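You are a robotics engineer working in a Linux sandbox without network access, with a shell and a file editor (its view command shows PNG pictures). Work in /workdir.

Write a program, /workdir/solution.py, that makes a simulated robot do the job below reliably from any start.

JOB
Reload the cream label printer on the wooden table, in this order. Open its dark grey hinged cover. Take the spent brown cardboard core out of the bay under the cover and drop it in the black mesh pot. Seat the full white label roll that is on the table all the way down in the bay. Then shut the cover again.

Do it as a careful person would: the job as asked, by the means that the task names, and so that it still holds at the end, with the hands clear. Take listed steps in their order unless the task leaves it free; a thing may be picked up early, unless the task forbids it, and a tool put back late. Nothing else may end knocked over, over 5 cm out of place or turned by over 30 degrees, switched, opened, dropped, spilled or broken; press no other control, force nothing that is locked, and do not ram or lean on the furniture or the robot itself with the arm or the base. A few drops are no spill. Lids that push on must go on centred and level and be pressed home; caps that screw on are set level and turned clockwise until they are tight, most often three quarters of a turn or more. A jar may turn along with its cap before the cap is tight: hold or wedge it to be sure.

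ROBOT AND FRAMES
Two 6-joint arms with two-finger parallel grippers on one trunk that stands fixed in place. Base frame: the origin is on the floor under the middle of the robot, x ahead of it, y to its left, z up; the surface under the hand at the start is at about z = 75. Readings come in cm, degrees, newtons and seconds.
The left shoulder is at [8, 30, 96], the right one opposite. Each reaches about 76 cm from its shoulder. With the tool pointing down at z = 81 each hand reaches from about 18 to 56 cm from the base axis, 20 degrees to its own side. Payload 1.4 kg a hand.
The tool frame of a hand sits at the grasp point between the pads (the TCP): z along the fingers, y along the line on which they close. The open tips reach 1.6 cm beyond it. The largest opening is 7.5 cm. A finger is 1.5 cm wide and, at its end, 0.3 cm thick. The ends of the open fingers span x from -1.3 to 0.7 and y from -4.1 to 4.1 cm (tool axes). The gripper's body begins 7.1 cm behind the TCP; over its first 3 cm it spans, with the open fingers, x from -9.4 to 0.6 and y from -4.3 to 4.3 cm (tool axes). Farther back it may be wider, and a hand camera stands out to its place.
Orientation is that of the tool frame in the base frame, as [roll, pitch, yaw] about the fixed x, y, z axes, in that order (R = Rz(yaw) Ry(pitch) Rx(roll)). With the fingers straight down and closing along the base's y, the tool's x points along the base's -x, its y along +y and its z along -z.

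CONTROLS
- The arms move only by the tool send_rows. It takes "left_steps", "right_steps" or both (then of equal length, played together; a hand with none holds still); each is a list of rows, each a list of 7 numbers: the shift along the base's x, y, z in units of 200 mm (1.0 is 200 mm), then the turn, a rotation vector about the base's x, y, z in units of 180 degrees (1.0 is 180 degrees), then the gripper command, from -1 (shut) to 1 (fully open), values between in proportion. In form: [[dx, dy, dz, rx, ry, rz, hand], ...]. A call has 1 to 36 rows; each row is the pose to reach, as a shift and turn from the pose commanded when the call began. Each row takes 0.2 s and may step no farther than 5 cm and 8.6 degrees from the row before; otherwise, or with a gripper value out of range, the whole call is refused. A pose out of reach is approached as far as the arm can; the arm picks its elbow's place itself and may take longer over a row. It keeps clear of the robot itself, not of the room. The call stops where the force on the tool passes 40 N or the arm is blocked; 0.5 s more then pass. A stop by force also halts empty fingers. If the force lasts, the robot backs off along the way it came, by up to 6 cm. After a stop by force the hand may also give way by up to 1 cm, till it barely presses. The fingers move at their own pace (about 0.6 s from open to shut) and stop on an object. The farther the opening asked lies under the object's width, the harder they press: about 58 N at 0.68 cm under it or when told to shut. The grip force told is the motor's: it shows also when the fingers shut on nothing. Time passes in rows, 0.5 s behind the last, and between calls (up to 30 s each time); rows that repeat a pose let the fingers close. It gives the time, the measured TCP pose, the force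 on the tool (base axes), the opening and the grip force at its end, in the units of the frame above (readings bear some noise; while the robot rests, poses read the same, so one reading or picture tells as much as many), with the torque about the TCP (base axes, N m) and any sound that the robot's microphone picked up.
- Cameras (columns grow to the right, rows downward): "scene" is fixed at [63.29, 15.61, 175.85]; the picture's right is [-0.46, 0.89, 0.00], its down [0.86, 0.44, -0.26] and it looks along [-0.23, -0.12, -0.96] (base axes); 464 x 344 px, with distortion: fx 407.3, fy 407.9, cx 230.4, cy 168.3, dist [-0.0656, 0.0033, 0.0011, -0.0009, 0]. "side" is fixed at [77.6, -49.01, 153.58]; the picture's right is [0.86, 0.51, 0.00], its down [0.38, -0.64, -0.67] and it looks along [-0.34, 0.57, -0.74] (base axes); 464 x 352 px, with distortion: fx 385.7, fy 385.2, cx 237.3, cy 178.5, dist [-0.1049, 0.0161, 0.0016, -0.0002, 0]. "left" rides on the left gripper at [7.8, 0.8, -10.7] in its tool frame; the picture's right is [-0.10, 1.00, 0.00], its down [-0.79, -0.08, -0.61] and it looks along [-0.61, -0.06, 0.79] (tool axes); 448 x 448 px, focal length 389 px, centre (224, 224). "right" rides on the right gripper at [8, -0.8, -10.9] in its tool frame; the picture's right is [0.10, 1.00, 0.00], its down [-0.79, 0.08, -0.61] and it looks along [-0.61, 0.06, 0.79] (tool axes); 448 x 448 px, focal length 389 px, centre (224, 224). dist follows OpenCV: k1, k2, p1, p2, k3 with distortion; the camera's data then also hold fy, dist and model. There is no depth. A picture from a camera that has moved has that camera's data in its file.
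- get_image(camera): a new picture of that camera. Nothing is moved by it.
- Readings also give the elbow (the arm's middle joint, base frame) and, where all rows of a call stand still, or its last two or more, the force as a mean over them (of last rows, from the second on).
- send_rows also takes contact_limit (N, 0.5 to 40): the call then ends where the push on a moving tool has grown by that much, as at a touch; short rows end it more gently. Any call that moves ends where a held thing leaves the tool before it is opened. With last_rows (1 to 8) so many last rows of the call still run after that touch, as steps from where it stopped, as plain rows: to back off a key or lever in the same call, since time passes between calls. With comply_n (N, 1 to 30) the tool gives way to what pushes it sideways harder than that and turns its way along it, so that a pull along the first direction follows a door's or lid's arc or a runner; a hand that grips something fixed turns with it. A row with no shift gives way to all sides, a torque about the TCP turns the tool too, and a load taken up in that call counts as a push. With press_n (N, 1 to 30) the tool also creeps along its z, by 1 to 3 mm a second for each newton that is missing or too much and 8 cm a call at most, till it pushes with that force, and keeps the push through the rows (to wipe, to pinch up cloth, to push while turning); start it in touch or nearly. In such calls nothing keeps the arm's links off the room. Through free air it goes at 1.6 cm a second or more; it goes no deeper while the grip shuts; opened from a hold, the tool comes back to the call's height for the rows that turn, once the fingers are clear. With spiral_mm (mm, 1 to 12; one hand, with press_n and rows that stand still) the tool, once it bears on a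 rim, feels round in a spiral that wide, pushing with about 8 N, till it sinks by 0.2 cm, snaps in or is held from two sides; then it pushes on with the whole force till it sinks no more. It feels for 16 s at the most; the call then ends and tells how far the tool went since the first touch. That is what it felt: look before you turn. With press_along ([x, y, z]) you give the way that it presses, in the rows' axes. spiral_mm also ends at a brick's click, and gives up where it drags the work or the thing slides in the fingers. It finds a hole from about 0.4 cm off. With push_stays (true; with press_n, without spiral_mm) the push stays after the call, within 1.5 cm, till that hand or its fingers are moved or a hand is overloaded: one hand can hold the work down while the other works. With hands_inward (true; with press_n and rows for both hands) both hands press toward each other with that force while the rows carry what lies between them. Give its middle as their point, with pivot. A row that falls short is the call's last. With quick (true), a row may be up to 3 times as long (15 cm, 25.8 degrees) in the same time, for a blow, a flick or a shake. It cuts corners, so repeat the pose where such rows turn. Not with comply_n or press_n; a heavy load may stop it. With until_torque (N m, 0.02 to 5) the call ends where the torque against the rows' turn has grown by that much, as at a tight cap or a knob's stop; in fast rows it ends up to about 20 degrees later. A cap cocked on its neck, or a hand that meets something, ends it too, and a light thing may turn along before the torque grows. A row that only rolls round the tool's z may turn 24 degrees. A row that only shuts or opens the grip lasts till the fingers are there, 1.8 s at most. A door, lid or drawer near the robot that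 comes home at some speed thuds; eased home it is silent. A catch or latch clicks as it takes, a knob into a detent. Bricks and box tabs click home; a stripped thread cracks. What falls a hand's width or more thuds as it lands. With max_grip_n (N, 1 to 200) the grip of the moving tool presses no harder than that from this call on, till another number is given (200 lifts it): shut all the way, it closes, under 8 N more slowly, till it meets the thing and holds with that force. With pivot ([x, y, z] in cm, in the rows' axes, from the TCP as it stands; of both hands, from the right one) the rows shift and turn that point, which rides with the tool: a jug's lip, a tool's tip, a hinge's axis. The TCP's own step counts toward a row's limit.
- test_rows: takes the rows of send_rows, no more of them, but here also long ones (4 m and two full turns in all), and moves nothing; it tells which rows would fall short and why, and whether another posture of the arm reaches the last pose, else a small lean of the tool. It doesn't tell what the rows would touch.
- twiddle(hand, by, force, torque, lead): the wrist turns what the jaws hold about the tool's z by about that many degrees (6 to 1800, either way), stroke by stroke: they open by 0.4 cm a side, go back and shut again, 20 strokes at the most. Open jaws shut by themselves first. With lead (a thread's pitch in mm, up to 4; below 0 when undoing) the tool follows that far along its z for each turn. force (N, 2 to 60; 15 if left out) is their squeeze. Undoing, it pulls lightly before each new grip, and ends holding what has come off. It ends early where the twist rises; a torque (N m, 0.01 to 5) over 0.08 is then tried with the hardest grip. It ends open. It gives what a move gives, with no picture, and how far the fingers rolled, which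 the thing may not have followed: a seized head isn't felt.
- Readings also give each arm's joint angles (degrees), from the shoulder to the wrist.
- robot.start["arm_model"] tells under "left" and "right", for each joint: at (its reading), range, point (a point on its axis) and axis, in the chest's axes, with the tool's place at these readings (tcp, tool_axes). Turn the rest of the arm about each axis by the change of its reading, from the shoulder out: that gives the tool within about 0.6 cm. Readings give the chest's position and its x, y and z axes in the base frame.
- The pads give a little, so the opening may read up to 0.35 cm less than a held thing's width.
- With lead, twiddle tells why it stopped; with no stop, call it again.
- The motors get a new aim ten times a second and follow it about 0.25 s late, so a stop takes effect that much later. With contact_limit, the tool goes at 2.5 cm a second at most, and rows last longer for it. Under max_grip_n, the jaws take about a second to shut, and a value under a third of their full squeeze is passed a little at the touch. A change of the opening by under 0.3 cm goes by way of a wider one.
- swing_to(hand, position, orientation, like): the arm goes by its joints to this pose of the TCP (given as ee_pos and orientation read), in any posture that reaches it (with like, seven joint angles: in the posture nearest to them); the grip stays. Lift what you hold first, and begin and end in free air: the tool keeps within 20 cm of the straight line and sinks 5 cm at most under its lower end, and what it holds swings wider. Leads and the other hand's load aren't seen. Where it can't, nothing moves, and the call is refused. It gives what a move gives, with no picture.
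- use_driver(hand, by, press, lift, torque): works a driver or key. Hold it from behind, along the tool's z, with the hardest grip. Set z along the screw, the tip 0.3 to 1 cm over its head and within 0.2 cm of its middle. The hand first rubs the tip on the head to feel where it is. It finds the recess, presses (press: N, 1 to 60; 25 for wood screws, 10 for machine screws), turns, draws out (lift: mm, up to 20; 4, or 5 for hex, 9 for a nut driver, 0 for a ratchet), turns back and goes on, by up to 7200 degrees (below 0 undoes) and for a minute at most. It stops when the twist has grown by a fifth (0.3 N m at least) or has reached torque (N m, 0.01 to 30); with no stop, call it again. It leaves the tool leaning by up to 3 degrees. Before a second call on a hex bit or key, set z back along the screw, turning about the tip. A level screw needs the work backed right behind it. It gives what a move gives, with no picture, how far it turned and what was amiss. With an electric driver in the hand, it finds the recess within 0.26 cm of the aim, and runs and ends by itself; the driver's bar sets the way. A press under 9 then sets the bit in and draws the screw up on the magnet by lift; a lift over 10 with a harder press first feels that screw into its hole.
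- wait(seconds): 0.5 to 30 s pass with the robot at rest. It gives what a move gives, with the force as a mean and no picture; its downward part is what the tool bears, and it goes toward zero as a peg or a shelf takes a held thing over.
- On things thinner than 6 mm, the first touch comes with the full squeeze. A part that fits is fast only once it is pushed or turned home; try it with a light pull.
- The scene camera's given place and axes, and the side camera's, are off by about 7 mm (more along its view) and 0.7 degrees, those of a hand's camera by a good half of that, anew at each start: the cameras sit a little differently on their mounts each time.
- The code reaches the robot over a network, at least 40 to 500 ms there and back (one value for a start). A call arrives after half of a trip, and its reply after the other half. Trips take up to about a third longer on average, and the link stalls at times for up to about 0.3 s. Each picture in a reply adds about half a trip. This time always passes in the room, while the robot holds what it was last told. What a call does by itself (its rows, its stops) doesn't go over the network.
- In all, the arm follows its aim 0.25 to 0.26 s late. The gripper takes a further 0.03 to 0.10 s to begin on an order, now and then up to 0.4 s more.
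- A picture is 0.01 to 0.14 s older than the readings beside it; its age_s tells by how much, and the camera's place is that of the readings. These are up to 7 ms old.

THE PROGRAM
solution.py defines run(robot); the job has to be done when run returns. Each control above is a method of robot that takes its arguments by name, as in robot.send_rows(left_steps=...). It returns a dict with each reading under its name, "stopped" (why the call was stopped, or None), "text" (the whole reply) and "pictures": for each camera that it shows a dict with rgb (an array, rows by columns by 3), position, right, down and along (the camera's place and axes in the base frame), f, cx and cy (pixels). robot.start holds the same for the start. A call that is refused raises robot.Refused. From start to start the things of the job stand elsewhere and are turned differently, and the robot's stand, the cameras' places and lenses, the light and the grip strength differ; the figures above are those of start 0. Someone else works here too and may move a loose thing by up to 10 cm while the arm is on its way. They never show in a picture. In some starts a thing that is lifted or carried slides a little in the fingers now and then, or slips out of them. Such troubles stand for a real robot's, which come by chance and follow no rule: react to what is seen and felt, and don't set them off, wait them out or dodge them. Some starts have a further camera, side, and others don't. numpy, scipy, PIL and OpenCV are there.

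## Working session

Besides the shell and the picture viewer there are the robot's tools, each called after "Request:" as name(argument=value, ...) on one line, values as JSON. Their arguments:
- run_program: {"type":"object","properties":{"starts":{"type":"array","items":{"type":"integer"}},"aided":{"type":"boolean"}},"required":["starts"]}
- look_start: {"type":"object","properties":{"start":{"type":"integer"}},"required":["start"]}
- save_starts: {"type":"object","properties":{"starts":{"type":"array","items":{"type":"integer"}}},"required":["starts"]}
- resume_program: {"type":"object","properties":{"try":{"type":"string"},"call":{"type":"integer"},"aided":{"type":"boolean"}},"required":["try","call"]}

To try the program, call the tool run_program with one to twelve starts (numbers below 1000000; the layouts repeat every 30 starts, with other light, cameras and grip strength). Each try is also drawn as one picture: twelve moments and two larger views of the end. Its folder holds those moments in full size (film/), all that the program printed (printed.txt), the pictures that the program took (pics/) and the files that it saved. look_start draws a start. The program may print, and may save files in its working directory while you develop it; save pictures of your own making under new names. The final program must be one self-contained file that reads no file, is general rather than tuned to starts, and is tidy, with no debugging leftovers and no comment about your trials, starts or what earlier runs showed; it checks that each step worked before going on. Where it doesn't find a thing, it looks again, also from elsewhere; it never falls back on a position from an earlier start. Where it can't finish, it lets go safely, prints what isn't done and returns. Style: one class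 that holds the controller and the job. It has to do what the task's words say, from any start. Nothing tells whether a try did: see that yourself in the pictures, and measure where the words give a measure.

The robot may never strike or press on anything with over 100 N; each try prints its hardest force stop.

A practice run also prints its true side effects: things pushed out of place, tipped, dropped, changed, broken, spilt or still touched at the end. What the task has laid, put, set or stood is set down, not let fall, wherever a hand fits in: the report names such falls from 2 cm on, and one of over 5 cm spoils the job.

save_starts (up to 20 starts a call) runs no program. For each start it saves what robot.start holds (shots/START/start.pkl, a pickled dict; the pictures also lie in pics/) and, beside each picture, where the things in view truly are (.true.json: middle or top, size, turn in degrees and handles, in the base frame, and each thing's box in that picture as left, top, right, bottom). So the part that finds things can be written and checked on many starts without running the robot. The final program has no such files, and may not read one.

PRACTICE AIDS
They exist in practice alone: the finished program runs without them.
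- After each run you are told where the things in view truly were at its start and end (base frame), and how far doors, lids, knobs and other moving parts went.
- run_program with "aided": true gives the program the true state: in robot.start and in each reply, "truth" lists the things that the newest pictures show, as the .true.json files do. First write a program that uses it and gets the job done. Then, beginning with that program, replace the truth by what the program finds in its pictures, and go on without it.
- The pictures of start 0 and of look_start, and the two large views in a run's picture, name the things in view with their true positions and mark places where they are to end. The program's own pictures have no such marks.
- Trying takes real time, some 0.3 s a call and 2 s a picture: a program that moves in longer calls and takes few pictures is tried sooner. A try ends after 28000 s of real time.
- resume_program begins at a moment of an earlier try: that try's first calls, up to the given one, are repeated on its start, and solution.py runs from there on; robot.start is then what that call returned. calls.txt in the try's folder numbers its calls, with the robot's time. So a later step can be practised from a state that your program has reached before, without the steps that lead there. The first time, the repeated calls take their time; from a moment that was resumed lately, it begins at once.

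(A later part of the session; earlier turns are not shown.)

View /workdir/dev/m.png

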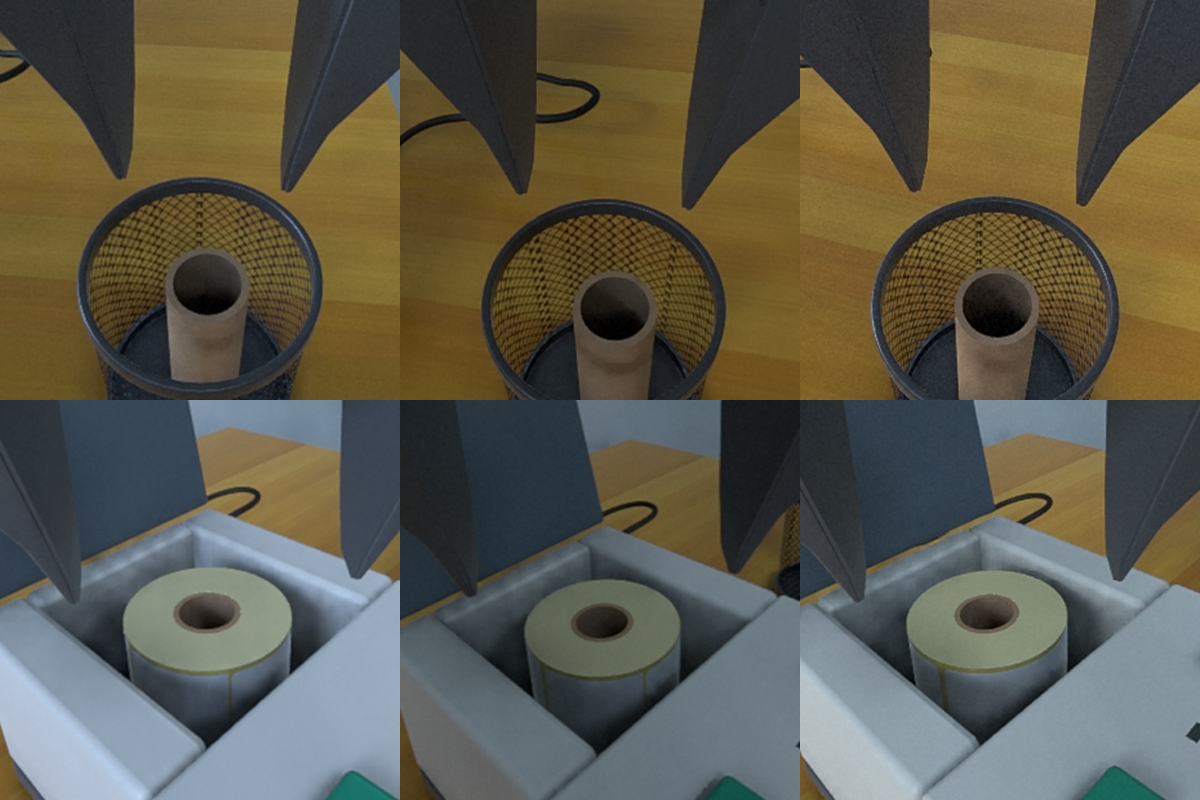

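```bash
cd /workdir/dev; wc -l p*.py dbg.py lib.py; cat build.sh; cat p1_geom.py p2_vision.py
```

```text
   45 p1_geom.py
  243 p2_vision.py
  138 p3_things.py
   99 p4_hand.py
  757 p5_job.py
   54 dbg.py
   31 lib.py
 1367 total
#!/bin/bash
cd /workdir/dev; cat p1_geom.py p2_vision.py p3_things.py p4_hand.py p5_job.py > ../solution.py
for f in "$@"; do cat $f >> ../solution.py; done
python3 -c "import ast;ast.parse(open('/workdir/solution.py').read())"
"""Reloads the label printer: cover open, core into the pot, new roll in, cover shut.

Lengths are in cm and angles in degrees unless a name says otherwise. Things are found by
fitting simple solids to the edges in a picture. In a hand camera the same fit also tells
how far the hand is truly turned from its reading, and that is allowed for in every move.
"""
from collections import namedtuple
from itertools import chain

import cv2
import numpy as np
from scipy.spatial.transform import Rotation

# ---------------------------------------------------------------- geometry

UP = np.array([0.0, 0.0, 1.0])
EYE = np.eye(3)


def vec(*values):
    return np.array(values, float)


def unit(v):
    return v / np.maximum(np.linalg.norm(v, axis=-1, keepdims=True), 1e-9)


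def turn(rotvec):
    """Rotation matrix of a rotation vector in degrees."""
    return cv2.Rodrigues(np.radians(np.asarray(rotvec, float)))[0]


def turn_of(matrix):
    """Rotation vector in degrees of a rotation matrix."""
    return Rotation.from_matrix(matrix).as_rotvec(degrees=True)


def heading_of(direction):
    return np.degrees(np.arctan2(direction[1], direction[0]))


def tool_axes(heading, lean):
    """Fingers down, closing level, their tips leaning out along the heading."""
    return turn([0, 0, heading]) @ turn([0, -lean, 0]) @ np.diag([-1.0, 1.0, -1.0])


# ---------------------------------------------------------------- edge fitting

# A box, or a cylinder about its z, with half sizes. Only solids that are `traced` give edges.
Solid = namedtuple('Solid', 'round axes centre half bevel colour traced')
View = namedtuple('View', 'rgb position axes lens mask')
Edges = namedtuple('Edges', 'owner local normal contrast')

HUE_GAIN = 2.0
COLOURS = {'wood': (135, 95, 25), 'cream': (150, 155, 170), 'grey': (45, 58, 75),
           'black': (25, 25, 30), 'green': (15, 105, 80), 'white': (160, 165, 185),
           'pale': (135, 145, 125), 'brown': (85, 68, 55), 'card': (110, 88, 70),
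           'hollow': (50, 38, 30), 'wall': (105, 120, 145)}


def box(frame, low, high, colour, bevel=0.0, traced=True):
    axes, origin = frame
    low, high = np.array(low, float), np.array(high, float)
    return Solid(False, axes, origin + axes @ (low + high) / 2, (high - low) / 2, bevel, colour, traced)


def cylinder(frame, radius, low, high, colour, traced=True):
    axes, origin = frame
    return Solid(True, axes, origin + axes[:, 2] * (low + high) / 2,
                 vec(radius, radius, (high - low) / 2), 0.0, colour, traced)


def make_view(picture):
    lens = (picture['f'], picture.get('fy', picture['f']), picture['cx'], picture['cy'],
            picture.get('dist', np.zeros(5)))
    axes = np.array([picture['right'], picture['down'], picture['along']], float)
    rgb = cv2.GaussianBlur(picture['rgb'].astype(np.float32), (0, 0), 0.7)
    return View(rgb, np.array(picture['position'], float), Rotation.from_matrix(axes).as_matrix(),
                lens, np.ones(rgb.shape[:2], np.float32))


def project(view, points):
    fx, fy, cx, cy, (k1, k2, p1, p2, k3) = view.lens
    seen = (points - view.position) @ view.axes.T
    x, y = np.moveaxis(np.clip(seen[..., :2] / np.maximum(seen[..., 2:], 0.1), -1.2, 1.2), -1, 0)
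    r = x * x + y * y
    gain = 1 + r * (k1 + r * (k2 + r * k3))
    return np.stack([fx * (x * gain + 2 * p1 * x * y + p2 * (r + 2 * x * x)) + cx,
                     fy * (y * gain + p1 * (r + 2 * y * y) + 2 * p2 * x * y) + cy], -1)


def sample(image, pixels):
    """Image values at pixel positions of any shape; zero outside the image."""
    flat = pixels.reshape(-1, 2).astype(np.float32)
    grid = np.concatenate([flat, np.zeros((-len(flat) % 256 + 256, 2), np.float32)]).reshape(-1, 256, 2)
    values = cv2.remap(image, grid, None, cv2.INTER_LINEAR)
    return values.reshape(-1, *image.shape[2:])[:len(flat)].reshape(pixels.shape[:-1] + image.shape[2:])


def ray_depths(solid, origin, rays):
    """How far each ray goes until it meets the solid; infinite where it misses."""
    start = solid.axes.T @ (origin - solid.centre)
    rays = rays @ solid.axes + 1e-9
    half = solid.half - 0.3 * solid.bevel
    a, b = (-half - start) / rays, (half - start) / rays
    enter, leave = np.minimum(a, b).max(1), np.maximum(a, b).min(1)
    if solid.round:
        square = (rays[:, :2] ** 2).sum(1)
        middle = -(rays[:, :2] @ start[:2]) / square
        spread = middle ** 2 - (start[:2] @ start[:2] - half[0] ** 2) / square
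        root = np.sqrt(np.maximum(spread, 0))
        enter = np.maximum(enter, middle - root)
        leave = np.where(spread > 0, np.minimum(leave, middle + root), -np.inf)
    return np.where((enter < leave) & (enter > 0), enter, np.inf)


def outline(solid, eye, spacing):
    """Points on the solid's outline as seen from the eye, and their outward directions (own axes)."""
    eye = solid.axes.T @ (eye - solid.centre)
    points, tangents, outward = [], [], []

    def along(half):
        count = max(2, int(2 * half / spacing))
        return (np.arange(count) + 0.5) / count * 2 * half - half

    if solid.round:
        radius, _, height = solid.half
        angles = along(np.pi * radius) / radius
        ring = np.stack([np.cos(angles), np.sin(angles), 0 * angles], 1)
        for end in (-1, 1):
            rim = ring[(ring @ eye > radius) != (end * eye[2] > height)]
            points.append(rim * radius + end * height * UP)
            tangents.append(np.cross(UP, rim))
            outward.append(rim + end * UP)
        if height > spacing and np.hypot(*eye[:2]) > radius:
            for side in (-1, 1):
                angle = np.arctan2(eye[1], eye[0]) + side * np.arccos(radius / np.hypot(*eye[:2]))
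                out = vec(np.cos(angle), np.sin(angle), 0)
                points.append(out * radius + along(height)[:, None] * UP)
                tangents.append(0 * points[-1] + UP)
                outward.append(0 * points[-1] + out)
    else:
        inner = solid.half - solid.bevel
        for k, i, j in ((0, 1, 2), (1, 2, 0), (2, 0, 1)):
            for si, sj in ((1, 1), (1, -1), (-1, 1), (-1, -1)):
                if (si * eye[i] > solid.half[i]) != (sj * eye[j] > solid.half[j]) and inner[k] > spacing / 3:
                    out = si * EYE[i] + sj * EYE[j]
                    points.append(out * inner + along(inner[k])[:, None] * EYE[k])
                    tangents.append(0 * points[-1] + EYE[k])
                    outward.append(0 * points[-1] + out)
    points, tangents, outward = (np.concatenate(part + [np.zeros((0, 3))]) for part in (points, tangents, outward))
    normal = unit(np.cross(points - eye, tangents))
    normal *= np.sign((normal * outward).sum(1))[:, None]
    return points + solid.bevel * normal, normal


def place(solids, owner, local):
    axes = np.array([s.axes for s in solids])[owner]
    return np.einsum('nij,nj->ni', axes, local) + np.array([s.centre for s in solids])[owner]


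def find_edges(view, solids):
    """The outline points that the view should show, each with the change of colour across it."""
    pixel = np.array([np.linalg.norm(s.centre - view.position) / view.lens[0] for s in solids])
    parts = [(k, *outline(s, view.position, max(0.3, 3 * pixel[k]))) for k, s in enumerate(solids) if s.traced]
    owner = np.concatenate([np.full(len(points), k) for k, points, _ in parts])
    local, normal = (np.concatenate([part[i] for part in parts]) for i in (1, 2))
    step = normal * (0.1 + pixel[owner])[:, None]
    inside, outside = (place(solids, owner, local + sign * step) for sign in (-1, 1))
    rays = unit(np.concatenate([inside, outside]) - view.position)
    on_table = (rays[:, 2] < 0) & (view.position[0] + rays[:, 0] * (TABLE - view.position[2]) / rays[:, 2] < TABLE_END)
    depths = np.array([ray_depths(s, view.position, rays) for s in solids]
                      + [np.where(on_table, 1e3, np.inf), np.full(len(rays), 2e3)])
    near, far = np.split(depths.argmin(0), 2)
    shades = np.log(np.array([COLOURS[s.colour] for s in solids] + [COLOURS['wood'], COLOURS['wall']]) + 15.0)
    contrast = shades[far] - shades[near]
    a, b = project(view, inside), project(view, outside)
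    keep = ((near == owner) & (np.linalg.norm(contrast, axis=1) > 0.25) & (sample(view.mask, a) > 0.99)
            & (sample(view.mask, b) > 0.99)
            & (np.split(depths.min(0), 2)[1] > np.linalg.norm(outside - view.position, axis=1) - 0.6))
    return Edges(owner[keep], local[keep], unit(b - a)[keep], contrast[keep])


def likeness(change, contrast):
    """How much of a change of colour goes the way of the contrast, less where it also goes otherwise."""
    match = (change * unit(contrast)).sum(-1)
    return match * np.abs(match) / (np.linalg.norm(change, axis=-1) + 1e-6)


def hue_of(shades):
    return shades - shades.mean(-1, keepdims=True)


def edge_profiles(view, edges, pixels, reach):
    """How much like its edge the picture looks at each pixel step across each outline point."""
    offsets = np.arange(-reach - 3, reach + 4)
    spots = pixels[:, None] + offsets[None, :, None] * edges.normal[:, None]
    colour, known = sample(view.rgb, spots), sample(view.mask, spots) > 0.99
    change = (colour[:, 4:-2] - colour[:, 2:-4]) / ((colour[:, 6:] + colour[:, :-6]) / 2 + 15)
    contrast = edges.contrast[:, None]
    tinted = np.linalg.norm(hue_of(contrast), axis=-1) > 0.2        # shade may swap light and dark, but not hues
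    match = np.maximum(likeness(change, contrast), HUE_GAIN * likeness(hue_of(change), hue_of(contrast)) * tinted)
    return offsets[3:-3], np.maximum(match, 0) * known[:, 6:] * known[:, :-6]


def edge_support(view, solids):
    """For each outline point, its solid and how well the picture bears it out, from 0 to 1."""
    edges = find_edges(view, solids)
    if not len(edges.owner):
        return edges.owner, np.zeros(0)
    _, match = edge_profiles(view, edges, project(view, place(solids, edges.owner, edges.local)), 5)
    best = match[:, 4:7].max(1)
    return edges.owner, np.clip(best / 0.15, 0, 1) * (best / (match.max(1) + 1e-6)) ** 2


def refine(scene, x, prior, spread, widths):
    """Moves the parameters x of scene(x) -> (view, solids) until the outlines lie on the edges."""
    x = np.array(x, float)
    for width in widths:
        view, solids = scene(x)
        edges = find_edges(view, solids)
        if len(edges.owner) < 8:
            break
        pixels = project(view, place(solids, edges.owner, edges.local))
        slopes = []
        for nudge in np.eye(len(x)) * 0.02:
            other, nudged = scene(x + nudge)
            slopes.append(((project(other, place(nudged, edges.owner, edges.local)) - pixels) * edges.normal).sum(1) / 0.02)
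        slopes = np.array(slopes).T
        offsets, match = edge_profiles(view, edges, pixels, int(3 * width) + 2)
        match = match ** 3 / (match ** 2 + 0.2 ** 2) * match / (match.max(1, keepdims=True) + 0.05)
        step = np.zeros(len(x))
        for _ in range(6):
            pull = match * np.exp(-0.5 * ((offsets - (slopes @ step)[:, None]) / width) ** 2)
            total = pull.sum(1) + 1e-9
            weight = total / (total + 0.1) / (4 + width ** 2)
            step = np.linalg.solve(slopes.T @ (slopes * weight[:, None]) + np.diag(spread ** -2.0),
                                   slopes.T @ (weight * (pull @ offsets) / total) + (prior - x) / spread ** 2)
        x += step
    return x


def blurred_match(view, shade, edges, pixels, gap):
    """How well a blurred log picture bears out the edges at those pixels, and where it can tell."""
    across = edges.normal * gap
    known = sample(view.mask, pixels + 2 * across) * sample(view.mask, pixels - 2 * across) > 0.99
    change = sample(shade, pixels + across) - sample(shade, pixels - across)
    match = (change * unit(edges.contrast)).sum(-1)
    return np.tanh(match / 0.4) * np.abs(match) / (np.linalg.norm(change, axis=-1) + 1e-6) * known, known


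def best_guesses(scene, prior, spread, count):
    """Parameters drawn round the prior whose outlines lie best on the picture's blurred edges."""
    view, solids = scene(prior)
    edges = find_edges(view, solids)
    if len(edges.owner) < 8:
        return []
    edges = Edges(*(part[::1 + len(edges.owner) // 120] for part in edges))
    pixels = project(view, place(solids, edges.owner, edges.local))
    slopes = []
    for nudge in np.diag(spread) * 0.1:
        other, nudged = scene(prior + nudge)
        slopes.append((project(other, place(nudged, edges.owner, edges.local)) - pixels) * 10)
    draws = np.random.default_rng(0).normal(size=(4000, len(prior)))
    shifts = np.einsum('dk,knc->dnc', draws, np.array(slopes))
    blur = np.clip(shifts.std() / 8, 1.5, 6)
    shade = cv2.GaussianBlur(np.log(view.rgb + 15), (0, 0), blur)
    score = blurred_match(view, shade, edges, pixels + shifts, blur)[0].mean(1) - 0.01 * (draws ** 2).sum(1)
    guesses = []
    for _ in range(count):
        k = score.argmax()
        guesses.append(prior + draws[k] * spread)
        score[np.abs(shifts.mean(1) - shifts[k].mean(0)).max(1) < 2 * blur] = -np.inf
    return guesses


def fit(scene, prior, spread):
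    """The best fitting parameters near the prior, and the share of the outline that is seen there."""
    prior, spread = np.array(prior, float), np.array(spread, float)
    results = []
    for guess in [prior] + best_guesses(scene, prior, spread, 3):
        x = refine(scene, guess, prior, spread, (8, 5, 3, 2))
        support = edge_support(*scene(x))[1]
        results.append((support.sum() / (len(support) + 20) - 0.005 * (((x - prior) / spread) ** 2).sum(), x))
    x = refine(scene, max(results, key=lambda result: result[0])[1], prior, spread, (2, 1.5, 1.5))
    support = edge_support(*scene(x))[1]
    return x, support.sum() / max(len(support), 25)
```

```bash
cd /workdir/dev; cat p3_things.py p4_hand.py
```

```text
# ---------------------------------------------------------------- the things

TABLE, TABLE_END = 75.0, 92.0
# The printer's frame lies on the table under the middle of the bay, x towards the hinge.
RIM, BAY_FLOOR, BAY_HALF = 10.5, 2.0, vec(5.2, 4.8)
HINGE = vec(6.5, 0, 10.9)
TAB, TAB_WIDTH = vec(-12.1, 0, 1.15), 4.4       # in the cover's frame, from the hinge
COVER_OPEN = 103.0                              # just short of its stop
# The frame of a roll, core or pot lies in the middle of its upper end, z along its axis.
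RADIUS = {'roll': 3.55, 'core': 1.47, 'pot': 4.0}
LENGTH = {'roll': 8.0, 'core': 8.0, 'pot': 9.8}
POT_FLOOR = 0.4


def cover_frame(frame, angle):
    axes, origin = frame
    return axes @ turn([0, angle, 0]), origin + axes @ HINGE


def printer_solids(frame, angle):
    """The printer with its cover, the first two solids, open by that angle."""
    cover, (x, y) = cover_frame(frame, angle), BAY_HALF
    return [box(cover, (-12.68, -7, -0.3), (0, 7, 0.3), 'grey', 0.18),
            box(cover, (-12.5, -2.2, 0.2), (-11.7, 2.2, 1.9), 'grey', 0.18),
            box(frame, (-13.2, -7.5, 2.1), (-x, 7.5, RIM), 'cream', 0.26),
            box(frame, (-x - 0.5, y, 2.1), (6.67, 7.5, RIM), 'cream', 0.26),
            box(frame, (-x - 0.5, -7.5, 2.1), (6.67, -y, RIM), 'cream', 0.26),
            box(frame, (x, -y - 0.5, 2.1), (6.67, y + 0.5, RIM), 'cream', 0.26),
            box(frame, (-x, -y, 0), (x, y, BAY_FLOOR), 'black'),
            box(frame, (-13.1, -7.4, 0), (6.6, 7.4, 1.9), 'grey', traced=False),
            box(frame, (-22.6, -4.5, 0), (-13.2, 4.5, 4.25), 'grey', 0.2),
            box(frame, (-10.77, 3.0, 10.3), (-8.83, 5.4, 10.95), 'green', 0.2),
            box(frame, (-10.6, -5.6, 10.3), (-9.0, -3.1, 11.02), 'black', 0.2),
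            box(frame, (-10.2, -0.37, 10.45), (-9.8, 0.37, 10.52), 'black')]


def thing_solids(name, frame):
    radius, length = RADIUS[name], LENGTH[name]
    if name == 'roll':
        return [cylinder(frame, radius, 0.2 - length, -0.2, 'white'), cylinder(frame, radius, -0.2, 0, 'pale'),
                *(cylinder(frame, RADIUS['core'], end - 0.02, end + 0.02, 'brown') for end in (0, 0.2 - length))]
    if name == 'core':
        return [cylinder(frame, radius, -length, 0, 'card'),
                *(cylinder(frame, 1.2, end - 0.02, end + 0.02, 'hollow') for end in (0, -length))]
    return [cylinder(frame, radius, -length, 0, 'black')]


def middle(name, frame):
    return frame[1] - frame[0][:, 2] * LENGTH[name] / 2


def tilt(frame):
    return np.degrees(np.arccos(np.clip(frame[0][2, 2], -1, 1)))


def lowest(name, frame):
    angle = np.radians(tilt(frame))
    return middle(name, frame)[2] - abs(np.cos(angle)) * LENGTH[name] / 2 - np.sin(angle) * RADIUS[name]


def moved(name, frame, shift, rotvec):
    """The frame after a shift and a turn about the thing's middle."""
    axes = turn(rotvec) @ frame[0]
    return axes, middle(name, frame) + shift + axes[:, 2] * LENGTH[name] / 2


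def resting(name, x, y, floor, lying=None):
    """The frame of a thing that stands on a floor, or lies on it along a heading."""
    if lying is None:
        return EYE, vec(x, y, floor + LENGTH[name])
    axes = turn([0, 0, lying]) @ turn([0, 90, 0])
    return axes, vec(x, y, floor + RADIUS[name]) + axes[:, 2] * LENGTH[name] / 2


def untraced(solids):
    return [solid._replace(traced=False) for solid in solids]


def search(view, solids_at, low, high, count=4):
    """The places (x, y) in an area where the outline of solids_at(x, y) lies best on edges."""
    side, scores, places = 8.0, [], []
    steps = np.arange(-side / 2, side / 2, 0.4)
    shifts = np.stack([*np.meshgrid(steps, steps), np.zeros((len(steps),) * 2)], -1).reshape(-1, 3)
    shades = {}
    for x in np.arange(low[0] + side / 2, high[0] + side / 2, side):
        for y in np.arange(low[1] + side / 2, high[1] + side / 2, side):
            solids = solids_at(x, y)
            edges = find_edges(view._replace(mask=np.ones_like(view.mask)), solids)
            if len(edges.owner) < 15:
                continue
            edges = Edges(*(part[::1 + len(edges.owner) // 90] for part in edges))
            blur = max(1, round(0.25 * view.lens[0] / np.linalg.norm(solids[0].centre - view.position)))
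            if blur not in shades:
                shades[blur] = cv2.GaussianBlur(np.log(view.rgb + 15), (0, 0), blur)
            pixels = project(view, place(solids, edges.owner, edges.local) + shifts[:, None])
            match, known = blurred_match(view, shades[blur], edges, pixels, 1.3 * blur)
            scores.append(match.sum(1) / (0.5 * known.sum(1) + 0.5 * len(edges.owner) + 10))
            places.append(shifts[:, :2] + (x, y))
    if not scores:
        return []
    scores, places, found = np.concatenate(scores), np.concatenate(places), []
    while len(found) < count and scores.max() > 0.1:
        found.append((scores.max(), places[scores.argmax()]))
        scores[np.linalg.norm(places - found[-1][1], axis=1) < 2.5] = 0
    return found


def colour_map(view, height, low, high):
    """The picture laid onto a level plane, two cells to the cm, and the place of each cell."""
    x, y = np.meshgrid(np.arange(low[0], high[0], 0.5), np.arange(low[1], high[1], 0.5), indexing='ij')
    places = np.stack([x, y, 0 * x + height], -1)
    return sample(view.rgb, project(view, places)), places


def find_printer(view, cover, low, high):
    """The printer's frame as one fixed camera sees it, or None. The green button gives the clue."""
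    colours, places = colour_map(view, TABLE + 11, low, high)
    red, green, blue = np.moveaxis(colours, -1, 0)
    greenness = cv2.blur(np.minimum(green - red, 3 * (green - 0.9 * blue)) / (green + 30), (3, 3))
    shade = cv2.GaussianBlur(np.log(view.rgb + 15), (0, 0), 3)
    for _ in range(3):
        button = places.reshape(-1, 3)[greenness.argmax()] - 11 * UP
        greenness[np.linalg.norm(places[..., :2] - button[:2], axis=-1) < 4] = -1
        guesses = []
        for yaw in range(-180, 180, 6):
            axes = turn([0, 0, yaw])
            origin = button - axes @ vec(-9.8, 4.2, 0)
            solids = printer_solids((axes, origin), cover)
            edges = find_edges(view, solids)
            match, _ = blurred_match(view, shade, edges, project(view, place(solids, edges.owner, edges.local)), 3)
            guesses.append((match.sum() / (len(match) + 30), *origin, yaw))
        x, seen = fit(lambda x: (view, printer_solids((turn([0, 0, x[3]]), x[:3]), cover)),
                      max(guesses)[1:], (1, 1, 1, 4))
        if seen > 0.6:
            return turn([0, 0, x[3]]), x[:3]
    return None


# ---------------------------------------------------------------- hand and arm

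# In tool axes: the spot between the pads that the job's moves steer.
PAD = vec(-0.1, 0, 0.7)
FULL_OPENING = 7.5
# The outline of a finger as the hand's camera sees it, y counted outward from its pad.
FINGER = np.array([(0.7, 1.48, -3.2), (0.72, 0.64, -1.22), (0.65, 0.2, 1.57), (0.56, -0.03, 1.59),
                   (-0.52, -0.02, 1.61), (-1.91, -0.02, 0), (-4.14, 0.13, -2.5)])


def finger(points, opening, side):
    return (np.array(points, float) + (0, opening / 2, 0)) * (1, side, 1)


def camera_offset(view, opening):
    """How far a hand camera (view in tool axes) sits from its stated place, and how sure that is."""
    points, ahead = [], []
    for side in (1, -1):
        corners = finger(FINGER, opening, side)
        for a, b, count in zip(corners, corners[1:], (8, 10, 2, 5, 7, 8)):
            points += list(a + (b - a) * (np.arange(count)[:, None] + 0.5) / count)
            ahead += [0.05 * side * unit(b - a)] * count
    points = np.array(points)
    tangent = unit(project(view, points + ahead) - project(view, points))
    normal = np.stack([-tangent[:, 1], tangent[:, 0]], 1)
    offset = np.zeros(3)
    for step, count, gap in ((0.1, 12, 2.5), (0.025, 6, 1.2), (0.008, 5, 0.8)):
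        steps = np.arange(-count, count + 1) * step
        trials = offset + np.stack(np.meshgrid(steps, steps, 2 * steps), -1).reshape(-1, 3) @ view.axes
        pixels = project(view, points - trials[:, None])
        red = cv2.GaussianBlur(view.rgb[..., 0], (0, 0), 0.6 * gap)
        outside, inside = sample(red, pixels + gap * normal), sample(red, pixels - gap * normal)
        offset = trials[np.sqrt(np.maximum(outside - inside, 0)).mean(1).argmax()]
    pixels = project(view, points - offset)
    outside, inside = (sample(view.rgb[..., 0], pixels + gap * normal) for gap in (2.5, -2.5))
    return offset, np.mean(outside > 1.25 * inside + 3)


def hand_mask(view, opening):
    """One where a hand camera (view in tool axes) looks past its own gripper."""
    hulls = [np.array([(x, y, z) for x in (-9.4, 0.8) for y in (-8, 8) for z in (-6.3, -9)], float)]
    base = [(0.7, 3.2, -5.2), (0.7, 3.2, -7), (-6, 0.1, -4.6), (-8, 0.1, -7)]
    for side in (1, -1):
        hulls += [finger(FINGER[1:], opening, side), finger([FINGER[1], FINGER[0], FINGER[-1], *base], opening, side)]
    mask = np.ones(view.mask.shape, np.uint8)
    for hull in hulls:
        cv2.fillConvexPoly(mask, cv2.convexHull(project(view, hull).round().astype(np.int32)), 0)
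    return cv2.erode(mask, np.ones((7, 7), np.uint8)).astype(np.float32)


def hand_hull(opening, camera):
    """Points of the hand, from the pad in tool axes, and the room that each should have."""
    corners = [(0.65, 0.2, 1.6, 0.7), (-0.5, 0.2, 1.6, 0.7), (0.7, 0.45, 0.2, 0.7), (-1.7, 0.45, 0.2, 0.7),
               (0.7, 0.65, -1.2, 0.8), (-2.9, 0.65, -1.2, 0.8), (0.7, 1.5, -3.2, 1), (-4.7, 1.2, -3.2, 1),
               (0.7, 3.3, -5, 1.3), (-6, 2.5, -5, 1.3), (-9.4, 3.1, -6.8, 1.6)]
    points = [finger([c[:3] for c in corners], opening, side) for side in (1, -1)]
    points.append([(-9.4, 5, -9), (-9.4, -5, -9), (-9.4, 0, -7), (-4.4, 0, -13), (-4.4, 0, -19),
                   camera, camera * (0.5, 1, 1)])
    return np.concatenate(points) - PAD, np.array([c[3] for c in corners] * 2 + [1.5, 1.5, 1.5, 5, 6.5, 3.4, 2])


def distances(solid, points):
    """Distance of each point from the solid, negative inside."""
    local = np.abs((points - solid.centre) @ solid.axes)
    if solid.round:
        over = np.stack([np.hypot(local[..., 0], local[..., 1]), local[..., 2]], -1) - solid.half[1:]
    else:
        over = local - solid.half
    return np.linalg.norm(np.maximum(over, 0), axis=-1) + np.minimum(over.max(-1), 0)


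Links = namedtuple('Links', 'base shoulder upper fore wrist to_wrist')


def arm_links(model, chest):
    point = np.array(model['point'], float) + chest
    roll = unit(np.array(model['axis'][6], float))
    centre = point[6] + roll * (roll @ (point[5] - point[6]))
    return Links(vec(*point[0, :2], point[1, 2]), np.linalg.norm(point[1, :2] - point[0, :2]),
                 np.linalg.norm(point[3] - point[1]), np.linalg.norm(point[4] - point[3]),
                 np.linalg.norm(centre - point[4]), np.array(model['tool_axes']) @ (centre - chest - model['tcp']))


def reach_slack(links, tcp, axes):
    """The room, about in cm, that a tool pose leaves to full stretch and to the wrist's stops."""
    centre = tcp + axes @ links.to_wrist - links.base
    out = unit(centre * (1, 1, 0))
    across = np.cross(UP, out)
    aside = axes[:, 2] @ across
    link = unit(axes[:, 2] - aside * across)
    wrist = centre - links.wrist * link - links.shoulder * out
    span = np.linalg.norm(wrist)
    fold = np.arccos(np.clip((span ** 2 + links.fore ** 2 - links.upper ** 2) / (2 * span * links.fore), -1, 1))
    bend = np.degrees(np.arctan2(wrist[2], wrist @ out) - fold - np.arctan2(link[2], link @ out))
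    roll = np.degrees(np.arccos(np.clip(np.cross(across, link) @ axes[:, 0], -1, 1)))
    return min(links.upper + links.fore - 1.2 - span, span - 16, (96 - bend) / 4, (108 - roll) / 4,
               (78 - abs(np.degrees(np.arcsin(np.clip(aside, -1, 1))))) / 4)
```

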